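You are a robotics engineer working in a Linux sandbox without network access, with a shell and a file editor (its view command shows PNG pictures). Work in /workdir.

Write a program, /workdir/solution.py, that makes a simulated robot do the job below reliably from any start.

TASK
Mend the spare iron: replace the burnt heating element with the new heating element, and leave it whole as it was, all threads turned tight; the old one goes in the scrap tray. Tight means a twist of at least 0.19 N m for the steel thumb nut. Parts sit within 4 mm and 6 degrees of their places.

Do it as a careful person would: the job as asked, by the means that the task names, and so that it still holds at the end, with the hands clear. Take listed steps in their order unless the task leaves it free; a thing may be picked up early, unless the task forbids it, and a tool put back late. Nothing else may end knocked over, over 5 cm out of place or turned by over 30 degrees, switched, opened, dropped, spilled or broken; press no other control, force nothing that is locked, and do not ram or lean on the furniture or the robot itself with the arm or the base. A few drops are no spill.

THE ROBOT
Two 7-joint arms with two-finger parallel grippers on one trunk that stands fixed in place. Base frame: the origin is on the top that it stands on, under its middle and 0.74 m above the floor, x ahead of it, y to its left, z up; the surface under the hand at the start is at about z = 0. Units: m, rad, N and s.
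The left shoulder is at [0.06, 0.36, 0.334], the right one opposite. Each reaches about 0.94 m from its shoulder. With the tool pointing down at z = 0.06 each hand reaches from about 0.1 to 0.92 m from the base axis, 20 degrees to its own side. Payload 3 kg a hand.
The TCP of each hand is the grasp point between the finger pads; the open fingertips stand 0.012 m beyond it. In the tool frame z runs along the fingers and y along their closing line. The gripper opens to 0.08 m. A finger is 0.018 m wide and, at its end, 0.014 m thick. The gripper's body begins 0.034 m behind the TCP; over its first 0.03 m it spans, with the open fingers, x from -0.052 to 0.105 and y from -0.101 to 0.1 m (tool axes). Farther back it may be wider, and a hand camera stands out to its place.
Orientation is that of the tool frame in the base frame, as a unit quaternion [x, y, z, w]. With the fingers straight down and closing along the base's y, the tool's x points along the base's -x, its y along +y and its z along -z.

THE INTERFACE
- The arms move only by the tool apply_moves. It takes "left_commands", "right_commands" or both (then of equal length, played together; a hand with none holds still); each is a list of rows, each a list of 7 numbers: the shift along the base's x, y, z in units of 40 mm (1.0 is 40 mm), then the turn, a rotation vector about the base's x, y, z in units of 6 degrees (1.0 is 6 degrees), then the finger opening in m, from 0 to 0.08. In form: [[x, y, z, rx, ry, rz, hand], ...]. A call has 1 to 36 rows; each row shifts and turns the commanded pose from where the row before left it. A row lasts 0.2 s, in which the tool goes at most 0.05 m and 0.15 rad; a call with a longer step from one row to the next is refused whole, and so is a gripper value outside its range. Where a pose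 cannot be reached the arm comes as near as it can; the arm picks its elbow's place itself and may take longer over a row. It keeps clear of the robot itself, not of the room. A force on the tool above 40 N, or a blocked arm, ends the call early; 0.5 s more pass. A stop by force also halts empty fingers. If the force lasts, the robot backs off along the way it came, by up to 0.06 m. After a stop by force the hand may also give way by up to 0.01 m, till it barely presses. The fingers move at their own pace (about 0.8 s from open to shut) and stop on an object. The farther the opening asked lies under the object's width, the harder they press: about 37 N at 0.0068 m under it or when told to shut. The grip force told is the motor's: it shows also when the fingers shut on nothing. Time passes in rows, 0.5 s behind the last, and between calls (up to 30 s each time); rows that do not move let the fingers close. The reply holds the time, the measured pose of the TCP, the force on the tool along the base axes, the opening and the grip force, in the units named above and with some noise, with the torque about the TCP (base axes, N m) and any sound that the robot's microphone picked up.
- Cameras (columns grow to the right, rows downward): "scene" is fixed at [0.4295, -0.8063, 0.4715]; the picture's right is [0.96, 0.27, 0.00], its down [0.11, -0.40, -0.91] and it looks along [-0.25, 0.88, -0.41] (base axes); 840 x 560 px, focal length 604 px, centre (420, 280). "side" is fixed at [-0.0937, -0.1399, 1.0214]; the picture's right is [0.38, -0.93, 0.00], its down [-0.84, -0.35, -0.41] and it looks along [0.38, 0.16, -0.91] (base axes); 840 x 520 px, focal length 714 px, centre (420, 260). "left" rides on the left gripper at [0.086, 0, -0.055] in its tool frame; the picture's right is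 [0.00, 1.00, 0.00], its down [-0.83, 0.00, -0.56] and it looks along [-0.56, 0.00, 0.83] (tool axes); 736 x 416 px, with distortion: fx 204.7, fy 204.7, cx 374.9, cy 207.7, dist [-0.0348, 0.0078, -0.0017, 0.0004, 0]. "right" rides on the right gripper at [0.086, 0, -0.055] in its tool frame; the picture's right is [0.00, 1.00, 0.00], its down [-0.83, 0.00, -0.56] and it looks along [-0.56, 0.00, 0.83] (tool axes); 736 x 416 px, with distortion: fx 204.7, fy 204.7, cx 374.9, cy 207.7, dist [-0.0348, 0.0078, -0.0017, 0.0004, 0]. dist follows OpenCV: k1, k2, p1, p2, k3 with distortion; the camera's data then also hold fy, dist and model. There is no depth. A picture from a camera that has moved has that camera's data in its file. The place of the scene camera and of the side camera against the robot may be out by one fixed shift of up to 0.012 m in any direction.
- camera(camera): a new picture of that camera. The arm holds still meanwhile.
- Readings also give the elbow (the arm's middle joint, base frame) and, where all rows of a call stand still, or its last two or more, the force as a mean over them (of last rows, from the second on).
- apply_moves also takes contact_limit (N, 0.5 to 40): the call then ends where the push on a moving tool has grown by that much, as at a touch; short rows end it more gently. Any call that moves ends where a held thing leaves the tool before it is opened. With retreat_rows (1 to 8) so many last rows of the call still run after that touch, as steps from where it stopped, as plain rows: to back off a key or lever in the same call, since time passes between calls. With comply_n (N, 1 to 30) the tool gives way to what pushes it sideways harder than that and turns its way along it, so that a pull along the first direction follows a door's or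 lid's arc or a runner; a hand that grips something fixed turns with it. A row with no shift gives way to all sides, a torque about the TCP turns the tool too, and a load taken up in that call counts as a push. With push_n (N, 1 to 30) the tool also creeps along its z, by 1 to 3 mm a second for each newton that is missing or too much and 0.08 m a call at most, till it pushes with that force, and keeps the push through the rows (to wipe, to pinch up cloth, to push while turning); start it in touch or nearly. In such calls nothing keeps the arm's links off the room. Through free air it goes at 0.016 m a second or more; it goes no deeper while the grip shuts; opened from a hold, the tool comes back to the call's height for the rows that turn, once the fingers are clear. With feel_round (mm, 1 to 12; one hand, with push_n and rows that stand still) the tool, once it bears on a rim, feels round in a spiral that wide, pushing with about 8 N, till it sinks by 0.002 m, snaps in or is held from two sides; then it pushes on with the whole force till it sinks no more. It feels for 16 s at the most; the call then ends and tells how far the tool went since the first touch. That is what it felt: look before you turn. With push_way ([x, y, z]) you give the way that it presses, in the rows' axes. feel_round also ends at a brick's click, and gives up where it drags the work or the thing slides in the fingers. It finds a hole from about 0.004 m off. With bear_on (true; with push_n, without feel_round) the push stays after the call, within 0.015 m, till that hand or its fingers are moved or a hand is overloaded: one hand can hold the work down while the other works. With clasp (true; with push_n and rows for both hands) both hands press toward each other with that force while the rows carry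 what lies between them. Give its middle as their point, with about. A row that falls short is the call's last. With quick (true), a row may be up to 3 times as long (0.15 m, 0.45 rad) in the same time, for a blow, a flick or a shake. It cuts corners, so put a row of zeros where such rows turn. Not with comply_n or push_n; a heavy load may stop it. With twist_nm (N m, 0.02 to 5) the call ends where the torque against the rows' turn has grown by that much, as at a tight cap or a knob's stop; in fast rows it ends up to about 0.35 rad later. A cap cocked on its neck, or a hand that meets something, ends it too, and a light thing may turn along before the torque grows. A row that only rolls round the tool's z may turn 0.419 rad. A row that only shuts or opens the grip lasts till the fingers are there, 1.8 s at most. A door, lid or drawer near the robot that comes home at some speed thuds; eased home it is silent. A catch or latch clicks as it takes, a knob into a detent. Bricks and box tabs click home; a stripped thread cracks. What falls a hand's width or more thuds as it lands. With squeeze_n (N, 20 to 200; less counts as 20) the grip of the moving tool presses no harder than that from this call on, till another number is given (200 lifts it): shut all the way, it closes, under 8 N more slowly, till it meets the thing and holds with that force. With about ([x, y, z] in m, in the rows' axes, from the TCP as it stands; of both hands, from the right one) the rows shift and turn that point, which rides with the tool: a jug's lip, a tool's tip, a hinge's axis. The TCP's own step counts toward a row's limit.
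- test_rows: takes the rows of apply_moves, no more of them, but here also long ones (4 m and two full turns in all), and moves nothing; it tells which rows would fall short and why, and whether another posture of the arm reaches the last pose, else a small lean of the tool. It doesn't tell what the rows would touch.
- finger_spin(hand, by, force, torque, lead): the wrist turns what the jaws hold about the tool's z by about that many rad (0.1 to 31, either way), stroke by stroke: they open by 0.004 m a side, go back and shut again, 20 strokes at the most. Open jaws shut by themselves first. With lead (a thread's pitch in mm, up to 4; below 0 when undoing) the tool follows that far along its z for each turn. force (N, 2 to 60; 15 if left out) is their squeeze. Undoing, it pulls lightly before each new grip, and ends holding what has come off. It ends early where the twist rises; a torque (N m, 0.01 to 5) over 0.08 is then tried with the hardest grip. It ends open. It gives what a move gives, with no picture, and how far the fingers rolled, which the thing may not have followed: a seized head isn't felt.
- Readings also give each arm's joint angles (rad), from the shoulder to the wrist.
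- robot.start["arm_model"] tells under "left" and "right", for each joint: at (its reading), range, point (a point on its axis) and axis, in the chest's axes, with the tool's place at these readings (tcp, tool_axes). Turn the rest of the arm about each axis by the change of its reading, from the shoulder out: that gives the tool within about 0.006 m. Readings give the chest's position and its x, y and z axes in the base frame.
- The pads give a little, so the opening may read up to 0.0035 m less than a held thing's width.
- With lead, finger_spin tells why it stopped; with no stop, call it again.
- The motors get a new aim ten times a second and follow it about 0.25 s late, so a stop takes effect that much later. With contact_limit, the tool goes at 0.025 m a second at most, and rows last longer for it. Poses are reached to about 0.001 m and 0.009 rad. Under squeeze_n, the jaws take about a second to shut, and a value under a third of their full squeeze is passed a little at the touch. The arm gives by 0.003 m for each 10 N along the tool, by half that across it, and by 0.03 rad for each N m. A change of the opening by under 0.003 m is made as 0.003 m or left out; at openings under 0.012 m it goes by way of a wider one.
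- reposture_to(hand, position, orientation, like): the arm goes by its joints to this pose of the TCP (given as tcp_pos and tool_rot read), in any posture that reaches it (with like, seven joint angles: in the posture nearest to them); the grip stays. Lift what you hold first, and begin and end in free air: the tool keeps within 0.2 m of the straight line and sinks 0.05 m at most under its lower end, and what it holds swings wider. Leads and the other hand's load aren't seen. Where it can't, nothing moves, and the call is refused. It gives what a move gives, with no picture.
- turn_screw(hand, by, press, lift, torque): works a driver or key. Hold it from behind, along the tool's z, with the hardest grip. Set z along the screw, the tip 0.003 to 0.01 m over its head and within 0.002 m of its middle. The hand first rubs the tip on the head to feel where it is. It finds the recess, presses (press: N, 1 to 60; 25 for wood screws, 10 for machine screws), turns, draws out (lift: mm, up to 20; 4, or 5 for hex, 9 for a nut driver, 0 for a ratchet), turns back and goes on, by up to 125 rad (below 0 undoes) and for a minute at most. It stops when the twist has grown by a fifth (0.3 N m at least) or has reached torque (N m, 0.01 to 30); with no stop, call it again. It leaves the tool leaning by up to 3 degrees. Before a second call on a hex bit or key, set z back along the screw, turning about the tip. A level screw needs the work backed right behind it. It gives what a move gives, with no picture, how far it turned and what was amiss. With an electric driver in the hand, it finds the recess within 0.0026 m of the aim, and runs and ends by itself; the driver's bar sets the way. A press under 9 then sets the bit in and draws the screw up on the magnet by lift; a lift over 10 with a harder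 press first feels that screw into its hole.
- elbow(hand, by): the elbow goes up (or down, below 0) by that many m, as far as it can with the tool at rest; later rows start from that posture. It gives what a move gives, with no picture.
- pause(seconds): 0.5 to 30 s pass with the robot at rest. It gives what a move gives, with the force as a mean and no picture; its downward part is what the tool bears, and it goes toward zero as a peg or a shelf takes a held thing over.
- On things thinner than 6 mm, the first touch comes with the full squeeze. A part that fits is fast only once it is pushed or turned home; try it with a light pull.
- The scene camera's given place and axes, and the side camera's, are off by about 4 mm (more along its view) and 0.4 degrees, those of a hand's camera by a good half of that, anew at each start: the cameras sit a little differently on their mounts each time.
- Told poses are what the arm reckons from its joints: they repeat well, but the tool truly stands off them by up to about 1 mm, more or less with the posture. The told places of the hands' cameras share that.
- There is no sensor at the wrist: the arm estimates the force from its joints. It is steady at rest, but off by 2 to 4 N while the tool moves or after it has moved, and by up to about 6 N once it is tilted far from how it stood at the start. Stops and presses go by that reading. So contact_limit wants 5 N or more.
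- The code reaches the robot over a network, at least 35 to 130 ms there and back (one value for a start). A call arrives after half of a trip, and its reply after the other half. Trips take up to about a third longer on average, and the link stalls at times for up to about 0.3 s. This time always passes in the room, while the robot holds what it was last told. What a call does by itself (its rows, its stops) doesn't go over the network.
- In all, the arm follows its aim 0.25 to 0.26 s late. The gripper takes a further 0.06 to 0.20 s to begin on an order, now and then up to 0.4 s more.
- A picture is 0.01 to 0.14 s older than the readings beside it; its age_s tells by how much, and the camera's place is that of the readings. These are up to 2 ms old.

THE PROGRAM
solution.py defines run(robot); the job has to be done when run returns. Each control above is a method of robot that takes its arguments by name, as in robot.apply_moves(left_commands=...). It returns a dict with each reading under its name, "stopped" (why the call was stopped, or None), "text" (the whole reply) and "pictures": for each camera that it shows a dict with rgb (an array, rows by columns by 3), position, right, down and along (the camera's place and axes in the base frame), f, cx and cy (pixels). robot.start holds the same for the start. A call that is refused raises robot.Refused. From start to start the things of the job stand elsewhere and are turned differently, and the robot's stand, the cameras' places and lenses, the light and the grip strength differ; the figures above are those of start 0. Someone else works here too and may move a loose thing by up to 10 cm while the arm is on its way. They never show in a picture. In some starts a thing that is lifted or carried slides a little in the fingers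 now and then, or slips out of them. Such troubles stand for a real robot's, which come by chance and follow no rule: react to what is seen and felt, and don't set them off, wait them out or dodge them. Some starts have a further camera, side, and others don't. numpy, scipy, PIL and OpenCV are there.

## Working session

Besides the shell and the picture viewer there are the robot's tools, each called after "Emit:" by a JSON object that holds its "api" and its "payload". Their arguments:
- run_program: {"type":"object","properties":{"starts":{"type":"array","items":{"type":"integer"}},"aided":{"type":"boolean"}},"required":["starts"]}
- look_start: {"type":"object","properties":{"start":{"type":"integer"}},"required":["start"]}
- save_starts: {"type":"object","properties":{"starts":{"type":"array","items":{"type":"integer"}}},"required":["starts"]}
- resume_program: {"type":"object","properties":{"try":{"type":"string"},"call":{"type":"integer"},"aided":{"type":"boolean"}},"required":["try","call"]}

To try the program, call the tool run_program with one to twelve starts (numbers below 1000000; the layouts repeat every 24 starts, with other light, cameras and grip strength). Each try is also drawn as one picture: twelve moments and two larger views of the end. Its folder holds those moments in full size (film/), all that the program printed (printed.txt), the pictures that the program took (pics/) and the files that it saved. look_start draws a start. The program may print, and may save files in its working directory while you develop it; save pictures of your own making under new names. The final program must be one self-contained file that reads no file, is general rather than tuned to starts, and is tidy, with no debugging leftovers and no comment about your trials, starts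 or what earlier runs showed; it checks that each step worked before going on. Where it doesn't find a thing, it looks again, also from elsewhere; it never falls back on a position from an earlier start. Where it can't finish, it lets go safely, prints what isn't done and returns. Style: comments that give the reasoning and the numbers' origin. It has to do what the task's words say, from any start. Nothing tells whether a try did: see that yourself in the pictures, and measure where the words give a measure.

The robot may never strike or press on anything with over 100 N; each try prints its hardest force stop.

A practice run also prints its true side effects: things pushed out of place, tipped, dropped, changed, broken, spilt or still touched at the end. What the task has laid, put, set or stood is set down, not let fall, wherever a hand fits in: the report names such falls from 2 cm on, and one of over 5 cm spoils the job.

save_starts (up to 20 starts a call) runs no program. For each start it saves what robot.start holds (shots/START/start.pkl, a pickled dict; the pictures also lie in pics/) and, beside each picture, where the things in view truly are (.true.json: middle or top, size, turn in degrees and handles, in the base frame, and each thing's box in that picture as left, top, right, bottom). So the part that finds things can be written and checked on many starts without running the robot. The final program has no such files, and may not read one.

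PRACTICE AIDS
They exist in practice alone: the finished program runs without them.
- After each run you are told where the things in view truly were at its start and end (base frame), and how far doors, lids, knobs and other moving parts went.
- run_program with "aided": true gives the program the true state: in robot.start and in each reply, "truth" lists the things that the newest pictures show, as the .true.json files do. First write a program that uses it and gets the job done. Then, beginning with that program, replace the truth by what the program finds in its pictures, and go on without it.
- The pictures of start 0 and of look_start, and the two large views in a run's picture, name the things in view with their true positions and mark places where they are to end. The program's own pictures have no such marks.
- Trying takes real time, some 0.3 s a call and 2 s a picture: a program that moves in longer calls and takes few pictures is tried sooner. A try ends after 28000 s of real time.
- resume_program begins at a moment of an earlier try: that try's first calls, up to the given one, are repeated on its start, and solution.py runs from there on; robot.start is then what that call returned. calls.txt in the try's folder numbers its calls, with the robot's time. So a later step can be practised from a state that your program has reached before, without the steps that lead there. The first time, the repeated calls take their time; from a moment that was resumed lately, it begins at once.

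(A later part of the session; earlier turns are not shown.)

```bash
cd /workdir; cat src/e_arm.py src/f_bench.py
```

```text
# ---------------------------------------------------------------------------
# The arms.
# ---------------------------------------------------------------------------

DOWN = turn(y=180)           # fingers down, closing along y, camera toward the robot
# A wall shelf overhangs the bench, out of all the hand cameras' sight. These
# are its two lower front corners (x, z) with the robot standing at its nearest.
SHELF = ((0.223, 0.714), (0.243, 0.694))
# Left to itself the elbow rides high, into that shelf. So it is kept swung
# inward: most when the arm points ahead, less when it points across, where
# the camera mast is near. These are bearings of the wrist and their swings.
SWINGS = ((-65, -35, -10), (25, 33, 48))
HEADROOM = 0.085             # the forearm's radius of 0.06, and 0.025 to spare
WRIST_ROOM = 0.067           # the wrist's radius of 0.055, and 0.012 to spare
# The mast's foot and direction. Nearer than 0.08 m to it, the robot throws its
# elbow over to the other side, through the shelf; MAST_ROOM stays clear of that.
MAST, MAST_ROOM = (np.array([0, 0, 0.1]), unit(np.array([-0.1, 0, 0.45]))), 0.098
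# The same holds nearer than this to the middle of the other arm's shoulder:
# for the forearm's axis, and for the hub that stands 0.08 m out from the wrist.
SHOULDER_ROOM = np.array([[0.252], [0.184]])
# Joint angles of either arm in such a posture, with the wrist straight ahead.
AHEAD = np.array([-1.5, -0.55, 1.5, 2.4, 0.75, 0.9, 0.0])


def roll_of(change):
    """The share of a change of pose that is a turn about z, in rad."""
    return np.arctan2(change[1, 0] - change[0, 1], change[0, 0] + change[1, 1])


def between(start, end, roll=0.0, stride=0.03):
    """Poses along a straight line, a row apart. Of the two ways round the
    tool's z, it takes the one nearer to roll."""
    change = inverse(start) @ end
    roll += (roll_of(change) - roll + np.pi) % (2 * np.pi) - np.pi
    lean = rotvec_of(change @ pose_of(rotvec=-roll * UP))
    way = end[:3, 3] - start[:3, 3]
    count = int(max(np.linalg.norm(way) / stride, (abs(roll) + np.linalg.norm(lean)) / 0.14)) + 1
    return [pose_of(k * way) @ start @ pose_of(rotvec=k * lean) @ pose_of(rotvec=k * roll * UP)
            for k in np.arange(1, count + 1) / count]


class Chain:
    """An arm's joints, to foresee which poses it can take. tall: the things
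    on the bench that stand high enough for the wrist to meet them."""

    def __init__(self, model, chest, tall):
        self.at, self.tall = np.array(model["at"]), tall
        self.low, self.high = np.array(model["range"]).T
        # A straighter shoulder, elbow or wrist leaves the arm's motion ill defined.
        self.high[1], self.low[[3, 5]] = -0.08, (0.5, 0.25)
        # The elbow can't be swung while one of these is within 0.2 rad of its end.
        self.low[[0, 2]] += 0.22
        self.high[[0, 2]] -= 0.22
        self.points, self.axes = np.array(model["point"]) + chest, unit(np.array(model["axis"]))
        self.skew = np.cross(np.eye(3), self.axes[:, None])
        self.tool = pose_of(np.add(model["tcp"], chest), rotvec_of(np.array(model["tool_axes"]).T))
        self.side = np.sign(self.points[1, 1])

    def place(self, angles):
        """The tool's pose, and each joint's point and axis."""
        change = (angles - self.at)[:, None, None]
        turns = np.tile(np.eye(4), (7, 1, 1))
        turns[:, :3, :3] += np.sin(change) * self.skew + (1 - np.cos(change)) * self.skew @ self.skew
        turns[:, :3, 3] = self.points - dot(turns[:, :3, :3], self.points[:, None])
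        for k in range(1, 7):
            turns[k] = turns[k - 1] @ turns[k]
        points = dot(turns[:, :3, :3], self.points[:, None]) + turns[:, :3, 3]
        return turns[6] @ self.tool, points, dot(turns[:, :3, :3], self.axes[:, None])

    def swing(self, points, extra=0.0):
        """How far the elbow is swung inward and how far it should be, in
        degrees, and the way in which it would have to go."""
        line, upper = unit(points[4] - points[1]), points[3] - points[1]
        inward = unit(np.array([line[1], -line[0], 0])) * self.side
        top = unit(UP - line[2] * line)
        wanted = np.interp(np.degrees(np.arctan2(line[1] * self.side, line[0])), *SWINGS) + extra
        way = np.cos(np.radians(wanted)) * inward - np.sin(np.radians(wanted)) * top
        return np.degrees(np.arctan2(upper @ inward, upper @ top)), wanted, way

    def posture(self, pose, angles=None, swung=True, extra=0.0):
        """The joint angles for a pose, or None: with the elbow swung as it should
        be (or extra degrees more), or else as the robot finds them, by the least
        change. Given the angles of a pose nearby, the wrist rolls on from them."""
        fresh = angles is None
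        if fresh:
            angles = AHEAD.copy()
            x, y = (pose[:3, 3] - self.points[1])[:2]
            angles[0] -= self.side * np.arctan2(y, x)
            angles[6] -= self.side * roll_of(inverse(self.place(angles)[0]) @ pose)
        for _ in range(25):
            tool, points, axes = self.place(angles)
            way = self.swing(points, extra)[2] * swung
            gap = np.append(pose_gap(tool, pose), way @ (points[1] - points[3]))
            if np.abs(gap).max() < 0.001:
                middle = (self.low[6] + self.high[6]) / 2
                return angles - np.eye(7)[6] * fresh * 2 * np.pi * round((angles[6] - middle) / (2 * np.pi))
            moves = np.cross(axes[:, None], [tool[:3, 3], points[3]] - points[:, None])
            rates = np.column_stack([moves[:, 0], axes, moves[:, 1] @ way * (np.arange(7) < 3)])
            step = rates @ np.linalg.solve(rates.T @ rates + 1e-5 * np.eye(7), gap)
            angles = angles + step * min(1, 0.5 / np.abs(step).max())
        return None

    def room(self, angles):
        """How much room is left to each joint's limits, and to the shelf, the
        mast, the other shoulder and the tall things."""
        _, points, axes = self.place(angles)
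        forearm = points[4] + np.linspace(0, 0.31, 8)[:, None] * axes[4] * self.side
        links = np.vstack([forearm, points[3] + np.linspace(-0.06, 0.06, 3)[:, None] * axes[3]])
        wrist = np.array([forearm[:2], points[4] + np.outer((-0.08, 0.08), axes[5])])
        shelf = min(np.hypot((x - links[:, 0]).clip(0), (z - links[:, 2]).clip(0)).min() for x, z in SHELF)
        mast = np.linalg.norm(np.cross(links - MAST[0], MAST[1]), axis=1).min()
        shoulder = np.linalg.norm(wrist - points[1] * [1, -1, 1], axis=2) - SHOULDER_ROOM
        tall = min([thing.distance(wrist).min() for thing in self.tall if thing.pose is not None], default=1)
        return np.r_[np.minimum(angles - self.low, self.high - angles),
                     shelf - HEADROOM, mast - MAST_ROOM, shoulder.min(), tall - WRIST_ROOM]

    def can_follow(self, path, spare):
        """Whether each joint keeps spare rad from its limits along a path, and
        the arm has room. A tight start may be left, but not kept."""
        angles, least = None, None
        for pose in path:
            angles = self.posture(pose, angles)
            if angles is None:
                return False
            room = self.room(angles) - np.repeat([spare, 0.004], (7, 4))
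            least = np.minimum(room - 0.01, 0) if least is None else least
            if np.any(room < least):
                return False
        return room.min() >= 0

    def leeway(self, angles):
        """The room, and how much farther the elbow may drift either way, in rad."""
        swing, wanted, _ = self.swing(self.place(angles)[1])
        return np.r_[self.room(angles), np.radians([swing - 10, wanted + 18 - swing])]

    def stretch(self, angles, path):
        """How many rows of a path pass before the leeway is used up."""
        least = np.minimum(self.leeway(angles) - 0.001, 0)
        for count, pose in enumerate(path):
            angles = self.posture(pose, angles, swung=False)
            if angles is None or np.any(self.leeway(angles) < least):
                return count
        return len(path)


@functools.lru_cache(maxsize=None)
def hand_shape(millimetres, in_view=False):
    return solid(*gripper(millimetres / 1000)[3 if in_view else 0:])


class Astray(Trouble):
    """A thing is not where it was thought to be, and has to be looked for."""

    def __init__(self, thing, sign):
        super().__init__(f"the {thing.name} {sign}")
        self.thing = thing


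class Arm:
    """One arm with its camera. readings are shared: each reply tells of both."""

    def __init__(self, robot, side, readings, tall):
        self.robot, self.side, self.readings = robot, side, readings
        self.chain = Chain(robot.start["arm_model"][side], np.array(robot.start["chest position"]), tall)
        self.mount, self.calibrated = np.zeros(6), False
        self.opening = 0.08
        # The part in the fingers, the same as a thing in the tool frame, and its grip.
        self.part = self.load = self.grip = None

    def read(self, name):
        return self.readings[f"{self.side}_{name}"]

    @property
    def pose(self):
        return pose_of(self.read("tcp_pos"), Rotation.from_quat(self.read("tool_rot")).as_rotvec())

    @property
    def angles(self):
        return np.array(self.read("joint angles"))

    @property
    def flipped(self):
        """Whether the shoulder or the elbow has gone over to its other side."""
        return self.angles[1] > 0 or self.chain.swing(self.chain.place(self.angles)[1])[0] < 3

    def hand(self, pose, opening=None, in_view=False):
        opening = self.read("gripper_width") if opening is None else opening
        return Thing(hand_shape(round(1000 * opening), in_view), pose)

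    def call(self, control, **arguments):
        """Gives a control to the robot; tells why it stopped, if it did."""
        try:
            reply = getattr(self.robot, control)(**arguments)
        except self.robot.Refused as refusal:
            raise Trouble(f"the {self.side} arm refused to move: {refusal}") from None
        self.readings.update(reply)
        if self.part:
            self.part.pose = self.pose @ self.load.pose
            # The pads give by up to 3.5 mm; any narrower, and they are empty.
            if self.read("gripper_width") < self.grip.width - 0.005:
                raise Astray(self.forget(), "is not in the fingers")
        return reply["stopped"] or ""

    def view(self, picture=None):
        picture = picture or self.robot.camera(camera=self.side)["pictures"][self.side]
        return View(picture, self.mount, self.hand(self.pose, in_view=True))

    def forget(self):
        part, self.part, self.load, self.grip = self.part, None, None, None
        return part

    def play(self, path, rest=2, **options):
        """Runs through the poses and lets the arm settle; tells why it stopped."""
        units = np.repeat([0.04, np.radians(6)], 3)
        steps = [pose_gap(a, b) / units for a, b in zip([self.pose] + path, path)] + [np.zeros(6)] * rest
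        rows = [step.tolist() + [self.opening] for step in steps]
        return self.call("apply_moves", **{f"{self.side}_commands": rows}, **options)

    def reposture(self, pose, angles):
        stopped = self.call("reposture_to", hand=self.side, position=pose[:3, 3].tolist(),
                            orientation=Rotation.from_matrix(pose[:3, :3]).as_quat().tolist(), like=angles.tolist())
        if stopped:
            raise Trouble(f"the {self.side} arm could not change its posture: {stopped}")

    def set_elbow(self, path=()):
        """Swings the elbow so that it stays in bounds for as much of a path as can be."""
        pose, chain = self.pose, self.chain
        postures = (chain.posture(pose, self.angles, extra=extra) for extra in (0, -6, 6, -12, 12))
        angles = max((a for a in postures if a is not None), default=self.angles,
                     key=lambda a: (min(chain.room(a).min(), 0), chain.stretch(a, path)))
        now, then = chain.place(self.angles)[1], chain.place(angles)[1]
        # Lowering a flipped elbow would only swing it farther out.
        if abs(chain.swing(now)[0] - chain.swing(then)[0]) > 3 and not self.flipped:
            self.call("elbow", hand=self.side, by=then[3, 2] - now[3, 2])

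    def prepare(self, goal):
        """Sets the elbow for a straight move beforehand. The tool's true place
        changes a little with the posture, so that comes before the last look."""
        path = between(self.pose, goal, stride=0.015)
        if self.chain.stretch(self.angles, path) < len(path):
            self.set_elbow(path)

    def follow(self, path, **touch):
        """Goes along a path, halting wherever the elbow has to be set. With a
        contact_limit it may end at a touch, and tells whether it did."""
        while path:
            count = self.chain.stretch(self.angles, path[:24])
            if count < min(len(path), 5):
                self.set_elbow(path[:24])
                count = max(self.chain.stretch(self.angles, path[:24]), 2)
            piece, path = path[:count], path[count:]
            stopped = self.play(piece, rest=0 if path else 2, **touch)
            if stopped and touch:
                return True
            if stopped or np.abs(pose_gap(self.pose, piece[-1]) / np.repeat([0.008, 0.06], 3)).max() > 1:
                raise Trouble(f"the {self.side} hand did not get to {piece[-1][:3, 3].round(3)} {stopped}")
        return False

    def move(self, goal, stride=0.03):
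        self.follow(between(self.pose, goal, stride=stride))

    def feel(self, goal, stride=0.005, limit=6):
        """A slow straight move that ends at a touch; tells whether it did.
        The force estimate is off by up to 4 N in motion, hence 6 N."""
        return self.follow(between(self.pose, goal, stride=stride), contact_limit=limit)

    def sweep(self, way):
        """How far the wrist can roll that way, in rad. It stays 0.2 short of what
        limits it, as the robot does. More than 2 would swing the elbow too far."""
        path = [self.pose @ pose_of(rotvec=0.1 * k * way * UP) for k in range(1, 23)]
        return 0.1 * max(self.chain.stretch(self.angles, path) - 2, 0)

    def jaws(self, opening):
        self.opening = opening
        self.play([], rest=4, squeeze_n=200)


# ---------------------------------------------------------------------------
# The bench: what stands where, and ways for the hand between those things.
# ---------------------------------------------------------------------------

# The workplace round the repair mat, in the base's axes: the bench's ends,
# the wall behind it, and the laundry tub and cloth dish at its right end.
BENCH_X, BENCH_Y = (-0.39, 0.41), (-0.6, 0.6)
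ROOM = solid(box((0.41, 0.5), (-0.8, 0.8), (0.0, 0.5)),
             box((0.01, 0.3), (-0.595, -0.395), (0.0, 0.085)),
             box((0.03, 0.28), (-0.58, -0.41), (0.0, 0.145)),
             box((-0.15, 0.02), (-0.62, -0.42), (0.0, 0.06)))
# The feet and shoulders of the robot's arms, and its camera mast, in the base frame.
FEET = solid(*(drum(0.06, y, zs, radius) for y in (-0.36, 0.36)
               for zs, radius in (((0.0, 0.25), 0.088), ((0.25, 0.42), 0.135))),
             box((-0.11, 0.085), (-0.05, 0.05), (0.0, 0.1)), np.vstack([ring(0, 0, 0.1, 0.03), ring(-0.1, 0, 0.55, 0.03)]))


def clearance(thing, obstacles, enough=0.04):
    """How near a thing comes to any of the obstacles, up to enough."""
    probes, middle = carry(thing.pose, thing.shape.probes), thing.middle
    for other in obstacles:
        if other.distance(middle) < thing.shape.radius + enough:
            enough = min(enough, other.distance(probes).min())
            if other.shape.radius < 0.2:     # a stud can pass between the probes of the hand
                enough = min(enough, thing.distance(carry(other.pose, other.shape.probes)).min())
    return enough


def route(arm, start, goal, obstacles, opening=None, load=None):
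    """A path from start to goal: up, across and down, in a bow if need be; or None."""

    def room(pose):
        moving = [arm.hand(pose, opening)] + ([Thing(load.shape, pose @ load.pose)] if load else [])
        return min(clearance(thing, obstacles, 0.015) for thing in moving)

    ends = [arm.chain.posture(pose) for pose in (start, goal)]
    if ends[0] is None or not arm.chain.can_follow([goal], 0.02):
        return None
    # The wrist's joint can't go all the way round, so it sets the way of the roll.
    roll = arm.chain.side * (ends[0][6] - ends[1][6])
    # Straight up and down, the hand is sure to a millimetre. Going across, it
    # cuts corners, so it gets 12 mm wherever there is that much.
    least = min(room(start), 0.003) - 0.001
    a, b = start[:3, 3], goal[:3, 3]
    side = unit(np.cross(UP, b - a))
    bows = (0.0, 0.06, -0.06, 0.12, -0.12) if np.linalg.norm((b - a)[:2]) > 0.1 else (0.0,)
    # Best at the height of the higher end or over it. A hand that is near its
    # joints' limits may have to stay lower, or to rise turning or reaching out.
    low, high = sorted((a[2], b[2]))
    heights = sorted({high, *(max(low, z) for z in (0.1, 0.14, 0.18, 0.22, 0.26))},
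                     key=lambda z: (z < high, abs(z - high)))
    turning = between(start, pose_of(a - b) @ goal, roll)
    outsets = [(start, 0.0)]
    if room(start) > 0.01:
        outward = unit((a - arm.chain.points[1]) * [1, 1, 0])
        outsets += [(turning[len(turning) // 2], roll / 2), (pose_of(0.06 * outward) @ start, 0.0)]
    for (outset, rolled), margin, height in itertools.product(outsets, (0.012, 0.005), heights):
        first, last = at_height(outset, height), at_height(goal, height)
        up, down = ([] if np.allclose(p, q) else between(p, q, r) for p, q, r in ((start, first, rolled), (last, goal, 0)))
        if (min(room(first), room(last)) < margin or any(room(pose) < least for pose in down)
                or any(room(pose) < (least if outset is start else 0.01) for pose in up)):
            continue
        straight = between(first, last, roll - rolled, stride=0.025)
        share = np.arange(1, len(straight) + 1) / len(straight)
        for bow in bows:
            across = [pose_of(side * bow * np.sin(np.pi * k)) @ pose for k, pose in zip(share, straight)]
            # A row at rest keeps each corner sharp.
            path = up + up[-1:] + across + across[-1:] * bool(down) + down
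            if all(room(pose) >= margin for pose in across) and arm.chain.can_follow([start] + path, 0.02):
                return path
    return None


def allot_parking(arm, parts, obstacles, taken, origin):
    """Gives each part a place on the free left end of the bench, clear of the
    room that is taken by the hand later on. The biggest part chooses first."""
    spots = np.array([(x, y, 0) for x in np.arange(0.0, 0.4, 0.015) for y in np.arange(0.15, 0.6, 0.015)]) + origin
    # With the tool down, the left arm works well this far from its shoulder.
    spots = spots[np.abs(np.linalg.norm(spots[:, :2] - (0.06, 0.36), axis=1) - 0.525) < 0.2]
    spots = spots[[arm.chain.can_follow([shift(x, y, 0.02) @ turn(z=-45) @ DOWN], 0.0) for x, y, _ in spots]]
    for part in parts:
        best, grip = (-1.0, None), part.grips[0]
        hand = hand_shape(round(1000 * grip.opening))
        for yaw in part.parking_yaws:
            pose = turn(z=yaw) @ part.upright
            points = carry(pose, part.shape.probes[::2]) + spots[:, None]
            room = np.min([other.distance(points).min(axis=1) for other in obstacles + taken], axis=0)
            # The bench's edge gets more room: what falls there is lost.
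            room = np.minimum(room, origin[1] + BENCH_Y[1] - points[..., 1].max(axis=1) - 0.02)
            good = np.argsort(-room)[:120]
            points = carry(pose @ grip.pose, hand.probes[::3]) + spots[good, None]
            room = np.minimum(room[good], np.min([other.distance(points).min(axis=1) for other in obstacles], axis=0))
            worth = room.clip(None, 0.028) - 0.02 * np.linalg.norm(spots[good] - origin, axis=1)
            if worth.max() > best[0]:
                best = (worth.max(), pose_of(spots[good[worth.argmax()]]) @ pose, room[worth.argmax()])
        if best[2] < 0.005:
            raise Trouble(f"there is no room to lay the {part.name} aside")
        part.asides = [pose_of(-origin) @ best[1]]
        taken = taken + [Thing(solid(part.shape.probes), best[1]), Thing(hand, best[1] @ grip.pose)]


class Grip:
    """A tool pose in a part's own frame, and the part's width between the fingers."""

    def __init__(self, pose, width):
        self.pose, self.width, self.opening = pose, width, min(width + 0.018, 0.08)


class Part(Thing):
    """A thing of the job. grips: the best first; makeshifts: grips that only
    serve to lay it better; seat: its pose in the iron; entry: how far over its
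    seat it first meets the sole or the studs; ups: the ways in which it can lie,
    as its own directions that then point up; asides: poses in which it can be
    laid aside, in the frame of the bench."""

    def __init__(self, name, shape, slack=FLAT, grips=(), makeshifts=(), seat=np.eye(4), entry=0.0,
                 ups=(UP,), parking_yaws=(0,)):
        super().__init__(shape, None, slack)
        self.name, self.grips, self.makeshifts = name, list(grips), list(makeshifts)
        self.seat, self.entry, self.ups, self.parking_yaws = seat, entry, ups, parking_yaws
        self.upright, self.asides = self.laid(pose_of(-shape.middle), UP), []

    def laid(self, pose, up, z=0.0):
        """The pose next to this one in which it lies at height z, that way up."""
        way = pose[:3, :3] @ up
        axis = unit(np.cross(way, UP) + 1e-9 * pose[:3, 1])
        pose = nudged(pose, np.r_[0, 0, 0, np.arccos(way[2].clip(-1, 1)) * axis], carry(pose, self.shape.middle))
        return shift(z=z - carry(pose, self.shape.vertices)[:, 2].min()) @ pose


def make_parts():
    # The fingers reach 14 mm beyond the TCP, so each grip takes the top 12 to
    # 24 mm of the part and stays clear of what lies under it.
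    grips = [Grip(shift(z=0.1425) @ turn(z=yaw) @ DOWN, 0.0245) for yaw in (0, -90, 90, 180, -45, 45)]
    nuts = [Part(f"{end} nut", NUT, FLAT * [1, 1, 1, 1, 1, 1e-3], grips, seat=shift(y=y), entry=0.015,
                 parking_yaws=range(-135, 46, 45)) for end, y in zip(("rear", "front"), STUDS)]
    grips = [Grip(shift(0, 0.009, 0.114) @ turn(z=yaw) @ DOWN, 0.030) for yaw in (-90, 90)]
    handle = Part("handle", HANDLE, FLAT, grips, entry=0.089, parking_yaws=range(-30, 151, 30))
    # The studs stand higher than the hand's body and camera while it holds the
    # knob. Turned 35 degrees off their line, it lets both pass beside it.
    grips = [Grip(shift(0, 0.009, 0.068) @ turn(z=yaw) @ DOWN, 0.031) for yaw in (-55, -125, 55, 125)]
    cover = Part("cover", COVER, FLAT, grips, entry=0.092, parking_yaws=range(-75, 121, 15))
    # The block lies only 30 mm behind the rear stud. Taken near one end, with
    # the hand leaning out that way, it lets the stud pass beside the body.
    grips = [Grip(shift(side * 0.02, 0.0876, 0.046) @ turn(y=side * lean) @ turn(z=90 - 90 * side * way) @ DOWN, 0.0146)
             for way in (1, -1) for lean in (22, 32) for side in (1, -1)]
    # Where that hand has no room, the block can be taken across its middle or
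    # by its ends, or the tube by one leg; upright, or leaning along the pads.
    holds = [(shift(0, 0.0876, 0.044), 0.0146), (shift(0, 0.0876, 0.044) @ turn(z=90), 0.0684)]
    holds += [(shift(x, y, 0.0335) @ turn(z=90), 0.009) for y in (0.045, 0.012) for x in (-0.032, 0.032)]
    # Leaning, the corners of the fingers dip 2.5 mm lower than their ends did.
    makeshifts = [Grip(shift(z=0.0025 * bool(lean)) @ hold @ turn(z=yaw) @ turn(y=lean) @ DOWN, width)
                  for hold, width in holds for lean in (0, 25, -20, 40) for yaw in (0, 180)]
    # An element may lie aslant, with one end on the spare part board.
    aslant = np.r_[0.05, 0.05, 0.004, np.radians([4, 4, 20])]
    elements = [Part(f"{age} element", ELEMENT, aslant, grips, makeshifts, entry=0.012) for age in ("burnt", "new")]
    for element in elements:
        # The spare lies to the right of the mat, where both hands reach.
        element.asides = [shift(x, y) @ turn(z=yaw) @ element.upright for yaw in (0, 30, -30, 60, -60, 90, -90)
                          for y in (-0.255, -0.2, -0.3) for x in (0.06, 0.1, 0.02, 0.14)]
    return nuts, handle, cover, *elements
```

```bash
cd /workdir; sed -n 1,290p src/g_job.py
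```

```text
# ---------------------------------------------------------------------------
# The job.
# ---------------------------------------------------------------------------

# An arm that is not needed waits folded at its own side, the elbow behind it.
RESTING = np.array([-0.5, -0.55, -0.45, 2.8, -0.3, 0.88, 0.0])
# Where an arm takes up its work. On the way between the two the hand rises by
# 0.1 m, so both lie low enough to keep the wrist under the shelf.
READY = {"left": shift(0.3, 0.0, 0.22) @ DOWN, "right": shift(0.33, -0.14, 0.22) @ DOWN}
SURE = 0.35        # the match from which a thing counts as seen; true fits give 0.6 to 0.95
THREAD = 0.006     # a nut takes the thread this far over its seat; the pitch is 1 mm
TIGHT = 0.25       # N m: the task's 0.19, and room for the noise of the wrist's estimate
# What can slide between the pads, in the tool's axes: along and about x, y and z.
IN_HAND = np.r_[0.004, 0.0005, 0.004, np.radians([1.5, 8, 3])]
# Slack of a thing that may lie on anything, and of one that was seen a moment
# ago: the hand's told place is off by up to 1 mm, more or less with the posture.
LOOSE = np.r_[0.05, 0.05, 0.004, np.radians([5, 5, 20])]
SETTLED = np.r_[0.001, 0.001, 0.0002, np.radians([0.1, 0.1, 0.5])]
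LEVELS = (0.0, 0.004, 0.008)     # the bench, the tray's floor, and the mat or the spare part board


def misfit(part, pose):
    """How far any point of a part is from where it would be at a pose."""
    # A nut is round, so only its axis counts.
    points = np.outer((0.122, 0.147), UP) if part.shape is NUT else part.shape.probes
    return np.linalg.norm(carry(part.pose, points) - carry(pose, points), axis=1).max()


class Job:
    def __init__(self, robot):
        self.nuts, self.handle, self.cover, self.burnt, self.new = make_parts()
        self.parts = [*self.nuts, self.handle, self.cover, self.burnt, self.new]
        self.mat, self.sole = Part("mat", MAT), Part("sole", SOLE)
        self.tray, self.leaflet = Part("scrap tray", TRAY), Part("leaflet", LEAFLET)
        self.bench = Thing(ROOM, None)
        self.start, readings = robot.start, dict(robot.start)
        self.left, self.right = (Arm(robot, side, readings, [self.bench, self.leaflet]) for side in ("left", "right"))
        self.arm = None       # only one arm is over the bench at a time

    def things(self, *apart):
        """All that is known to stand in the way, of the hand or of its sight."""
        # The tray is drawn solid, so it has to be left out for what lies in it.
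        apart += (self.tray,) * (self.burnt in apart)
        things = [self.bench, self.mat, self.sole, self.tray, self.leaflet, *self.parts]
        return [Thing(FEET, np.eye(4))] + [t for t in things if t.pose is not None and t not in apart]

    def seated(self):
        return [p for p in self.parts if p.pose is not None and misfit(p, self.sole.pose @ p.seat) < 0.008]

    # -- Moving about --------------------------------------------------------

    def way_to(self, *goals):
        """A path to the first of the goals that the hand can get to, or None."""
        arm = self.arm
        paths = (route(arm, arm.pose, goal, self.things(arm.part), load=arm.load) for goal in goals)
        return next(filter(None, paths), None)

    def travel(self, *goals):
        """Goes to one of the goals, if need be by way of where the arm takes up its work."""
        arm, ready = self.arm, READY[self.arm.side]
        path = not arm.flipped and self.way_to(*goals)
        if not path:
            arm.follow(self.way_to(ready))
            if arm.flipped:
                arm.reposture(ready, arm.chain.posture(ready))
            path = self.way_to(*goals)
        if not path:
            raise Trouble(f"the {arm.side} hand has no clear way to {goals[0][:3, 3].round(3)}")
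        arm.follow(path)

    def rest(self, arm):
        if arm is self.arm:
            self.travel(READY[arm.side])
            self.arm = None
        arm.reposture(arm.chain.place(RESTING)[0], RESTING)

    def wake(self, arm):
        """Sends the other arm to rest and brings this one over the bench."""
        if arm is not self.arm:
            self.rest(self.right if arm is self.left else self.left)
            arm.reposture(READY[arm.side], arm.chain.posture(READY[arm.side]))
            self.arm = arm
        if not arm.calibrated and self.sole.pose is not None:
            self.calibrate()

    # -- Looking -------------------------------------------------------------

    def outlooks(self, point, heights=(0.24,), yaws=(0, -70, 70, -140, 140)):
        """Pictures of a point from each side that the hand can get to."""
        for yaw in yaws:
            path = self.way_to(*(shift(*point[:2], z) @ turn(z=yaw) @ shift(-back, aside) @ DOWN
                                 for back in (0.0, 0.07, -0.05, 0.14) for z in heights for aside in (0, 0.08, -0.08)))
            if path:
                self.arm.follow(path)
                yield self.arm.view()

    def find(self, thing, span, guesses, earlier=()):
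        """Looks for a thing within span of the guesses: from where the hand
        is, then from all round. Gives the picture that shows it."""
        for view in itertools.chain([self.arm.view()], self.outlooks(thing.middle)):
            found = search([*earlier, view], guesses, span, self.things(thing))
            if found.match > SURE + 0.1:
                thing.pose = found.pose
                return view
        raise Trouble(f"the {thing.name} is nowhere to be seen")

    def find_part(self, part, span):
        """Looks for a part that may lie any way up. A second look, from close
        by and from another side, tells its height and whether it lies aslant."""
        guesses = [Thing(part.shape, part.pose, LOOSE)]
        for up in part.ups:
            guesses += spun(Thing(part.shape, part.laid(part.pose, up, LEVELS[1]), LOOSE))
        views = [self.find(part, span, guesses)]
        yaws = sorted(range(-150, 91, 30), key=lambda yaw: abs(abs(yaw - yaw_of(self.arm.pose @ DOWN)) - 60))
        views += itertools.islice(self.outlooks(part.middle, part.middle[2] + np.array([0.11, 0.15, 0.2]), yaws), 1)
        up = max(part.ups, key=lambda up: part.pose[2, :3] @ up)
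        guesses = [Thing(part.shape, part.laid(part.pose, up, z), slack) for slack in (FLAT, LOOSE) for z in LEVELS]
        fits = [search(views, [guess], 0.01, self.things(part), tries=2)
                for guess in guesses + [Thing(part.shape, part.pose, LOOSE)]]
        # More freedom always fits a little better, so it has to be clearly better.
        part.pose = max(fits, key=lambda thing: thing.match + 0.03 * (thing.slack is FLAT)).pose

    def track(self, thing, views, slack=None):
        """Refits a thing to the views. The newest has to bear it out alone."""
        others = self.things(thing)
        check = Thing(thing.shape, thing.pose, thing.slack if slack is None else slack)
        fit(views[-1:], [check], others)
        if check.seen < 120:     # too little of it shows to tell
            return
        if check.match < SURE or misfit(thing, check.pose) > 0.01:
            raise Astray(thing, "is not where it was")
        thing.pose = check.pose
        if len(views) > 1:
            fit(views, [thing], others, reaches=(3, 2, 2))

    def round_views(self, yaws):
        """Pictures of the iron from several sides, from just over the nuts."""
        views = []
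        for yaw in yaws:
            self.travel(*(shift(*self.sole.pose[:2, 3], 0.19) @ shift(*aside) @ turn(z=yaw * self.arm.chain.side) @ DOWN
                          for aside in ((0, 0), (0.02, 0.05), (0.03, 0.09), (-0.04, 0))))
            views.append(self.arm.view())
        return views

    def calibrate(self):
        """Turning the hand over the iron tells the camera's error on its mount
        from the iron's place: the first turns with the hand, the second stays."""
        views = self.round_views((0, -90, -180))
        iron = [self.mat, self.sole] + [p for p in self.seated() if p is not self.burnt]
        on_mat = [inverse(self.mat.pose) @ thing.pose for thing in iron]
        fit(views, [self.mat], self.things(self.mat), reaches=(12, 9, 6, 4, 3), mount=True)
        for thing, pose in zip(iron, on_mat):
            thing.pose = self.mat.pose @ pose
        fit(views, iron, reaches=(4, 3, 2, 2), mount=True)
        if self.mat.match < 0.5:
            raise Trouble(f"the {self.arm.side} camera's pictures of the mat don't agree")
        self.arm.calibrated = True

    def survey(self):
        first = self.left.view(self.start["pictures"]["left"])
        # Back and down first: that takes the forearms away from the shelf.
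        for arm in (self.left, self.right):
            x, y, _ = arm.pose[:3, 3]
            arm.play(between(arm.pose, shift(max(x - 0.08, 0.36), y, 0.29) @ DOWN))
        self.wake(self.left)
        self.travel(shift(z=0.05) @ READY["left"])
        self.mat.pose = shift(0.3, -0.05)
        view = self.find(self.mat, 0.18, spun(self.mat, 90))
        # The mat looks the same both ways round; the cover's outline does not.
        ways = [Thing(COVER, self.mat.pose @ turn(z=yaw), FLAT) for yaw in (0, 180)]
        for way in ways:
            fit([view], [way], [Thing(HANDLE, way.pose)])
        self.mat.pose = self.mat.pose @ turn(z=0 if ways[0].match > ways[1].match else 180)
        for thing in (self.sole, *self.nuts, self.handle, self.cover, self.burnt):
            thing.pose = self.mat.pose @ thing.seat
        self.bench.pose = pose_of(self.mat.pose[:3, 3])
        self.calibrate()
        self.burnt.pose = self.sole.pose
        self.travel(self.bench.pose @ shift(z=0.26) @ DOWN)
        # The leaflet stands behind the mat, the tray to its left, the spare to its right.
        self.leaflet.pose = self.bench.pose @ shift(x=0.28)
        self.find(self.leaflet, 0.18, spun(self.leaflet, 15), [first])
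        self.tray.pose = self.bench.pose @ shift(0.05, 0.3)
        self.find(self.tray, 0.15, spun(self.tray, 90))
        self.travel(*(shift(0.34, self.bench.pose[1, 3] - y, 0.22) @ turn(z=-30) @ DOWN for y in (0.17, 0.14, 0.1)))
        self.new.pose = self.bench.pose @ shift(0.05, -0.26, LEVELS[2]) @ self.new.upright
        self.find_part(self.new, 0.16)

    def recover(self, thing):
        """Backs off and finds a thing that has gone astray."""
        arm = self.arm
        if not arm.part:
            arm.jaws(min(arm.read("gripper_width") + 0.018, 0.08))
        arm.feel(shift(z=np.clip(0.21 - arm.pose[2, 3], 0.0, 0.1)) @ arm.pose, limit=15)
        iron = [self.sole, *self.seated()]
        if thing in iron:
            # The whole iron may have been moved. Its uppermost wide part shows best where to.
            lead = self.cover if self.cover in iron else self.sole
            before = lead.pose
            self.find(lead, 0.12, spun(lead, 60))
            for other in iron:
                if other is not lead:
                    other.pose = lead.pose @ inverse(before) @ other.pose
        if thing is self.tray:
            self.find(thing, 0.15, spun(thing, 90))
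        elif thing is not self.sole:
            self.find_part(thing, 0.15)

    def persist(self, step, *arguments):
        """Does a step, and finds again whatever turns out to have moved."""
        for _ in range(5):
            try:
                return step(*arguments)
            except Astray as astray:
                thing = astray.thing
            self.persist(self.recover, thing)
        raise Trouble(f"the {thing.name} keeps going astray")

    # -- Planning ------------------------------------------------------------

    def above(self, part, pose):
        """The pose, straight up from this one, from which a part can go sideways."""
        on_iron = np.linalg.norm((carry(pose, part.shape.middle) - self.sole.middle)[:2]) < 0.07
        rise = max(STUD_TOP + 0.018 - carry(pose, part.shape.vertices)[:, 2].min(), 0.03) if on_iron else 0.05
        return shift(z=rise) @ pose

    def workable(self, arm, part, pose, grip, ease):
        """Whether the open hand can go down to a part at a pose. With ease 1
        it needs 7 mm of room and 0.17 rad to the joints' limits; with 0, 2 mm."""
        low, high = pose @ grip.pose, self.above(part, pose) @ grip.pose
        path, room = [high] + between(high, low, stride=0.02), 0.002 + 0.005 * ease
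        hands = [arm.hand(step, grip.opening) for step in path[::-1]]
        return (carry(low, hands[0].shape.vertices)[:, 2].min() > 0
                and all(arm.chain.can_follow([step], 0.02 + 0.15 * ease) for step in (low, high))
                and all(clearance(hand, self.things(part), room) >= room for hand in hands))

    def choose(self, arm, part, start, grip, goals, *eases):
        """The first of the goals to which a part in this grip can be carried."""
        load = Thing(part.shape, inverse(grip.pose))
        for ease, (base, seat) in itertools.product(eases, goals):
            pose = base.pose @ seat
            if self.workable(arm, part, pose, grip, ease) and route(
                    arm, start, self.above(part, pose) @ grip.pose, self.things(part), grip.width, load):
                return base, seat
        return None

    def asides(self, part):
        """The places on the bench where a part can be laid just now."""
        return [(self.bench, seat) for seat in part.asides
                if clearance(Thing(part.shape, self.bench.pose @ seat), self.things(part)) > 0.003]

    def stopovers(self, part, goals):
        """Those of them from which a hand can take it to its goal."""
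        base, seat = goals[0]
        able = [(arm, grip) for arm in (self.left, self.right) for grip in part.grips
                if self.workable(arm, part, base.pose @ seat, grip, 0)]
        return [(base, seat) for base, seat in self.asides(part) if misfit(part, base.pose @ seat) > 0.02
                and any(self.workable(arm, part, base.pose @ seat, grip, 0.5) for arm, grip in able)]

    def plan(self, part, goals):
        """An arm and a grip with which a part can be both taken and put."""
        for direct in (True, False):
            places = goals if direct else self.stopovers(part, goals)
            grips = part.grips if direct else part.grips + part.makeshifts
            for grip, ease, arm in itertools.product(grips, (1, 0), (self.left, self.right)):
                high = self.above(part, part.pose) @ grip.pose
                if (self.workable(arm, part, part.pose, grip, ease)
                        and route(arm, READY[arm.side], high, self.things(), grip.opening)
                        and self.choose(arm, part, high, grip, places, ease)):
                    return arm, grip
        raise Trouble(f"neither hand can take the {part.name} where it lies")

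    # -- Taking and putting --------------------------------------------------

    def reach_round(self, part, grip):
        """Brings the open fingers round a part, looking at each stage of the way."""
        arm = self.arm
        arm.jaws(grip.opening)
        self.travel(shift(z=0.05) @ part.pose @ grip.pose)
        arm.prepare(part.pose @ grip.pose)
        views = [arm.view()]
        self.track(part, views)
        arm.move(shift(z=0.03) @ part.pose @ grip.pose)
        if arm.feel(part.pose @ grip.pose) and arm.pose[2, 3] > (part.pose @ grip.pose)[2, 3] + 0.003:
            raise Astray(part, "is in the fingers' way")
        self.track(part, views + [arm.view()])
        if np.linalg.norm(pose_gap(arm.pose, part.pose @ grip.pose)[:2]) > 0.0005:
            arm.play([at_height(part.pose @ grip.pose, arm.pose[2, 3])])

    def lift(self, part, grip):
```

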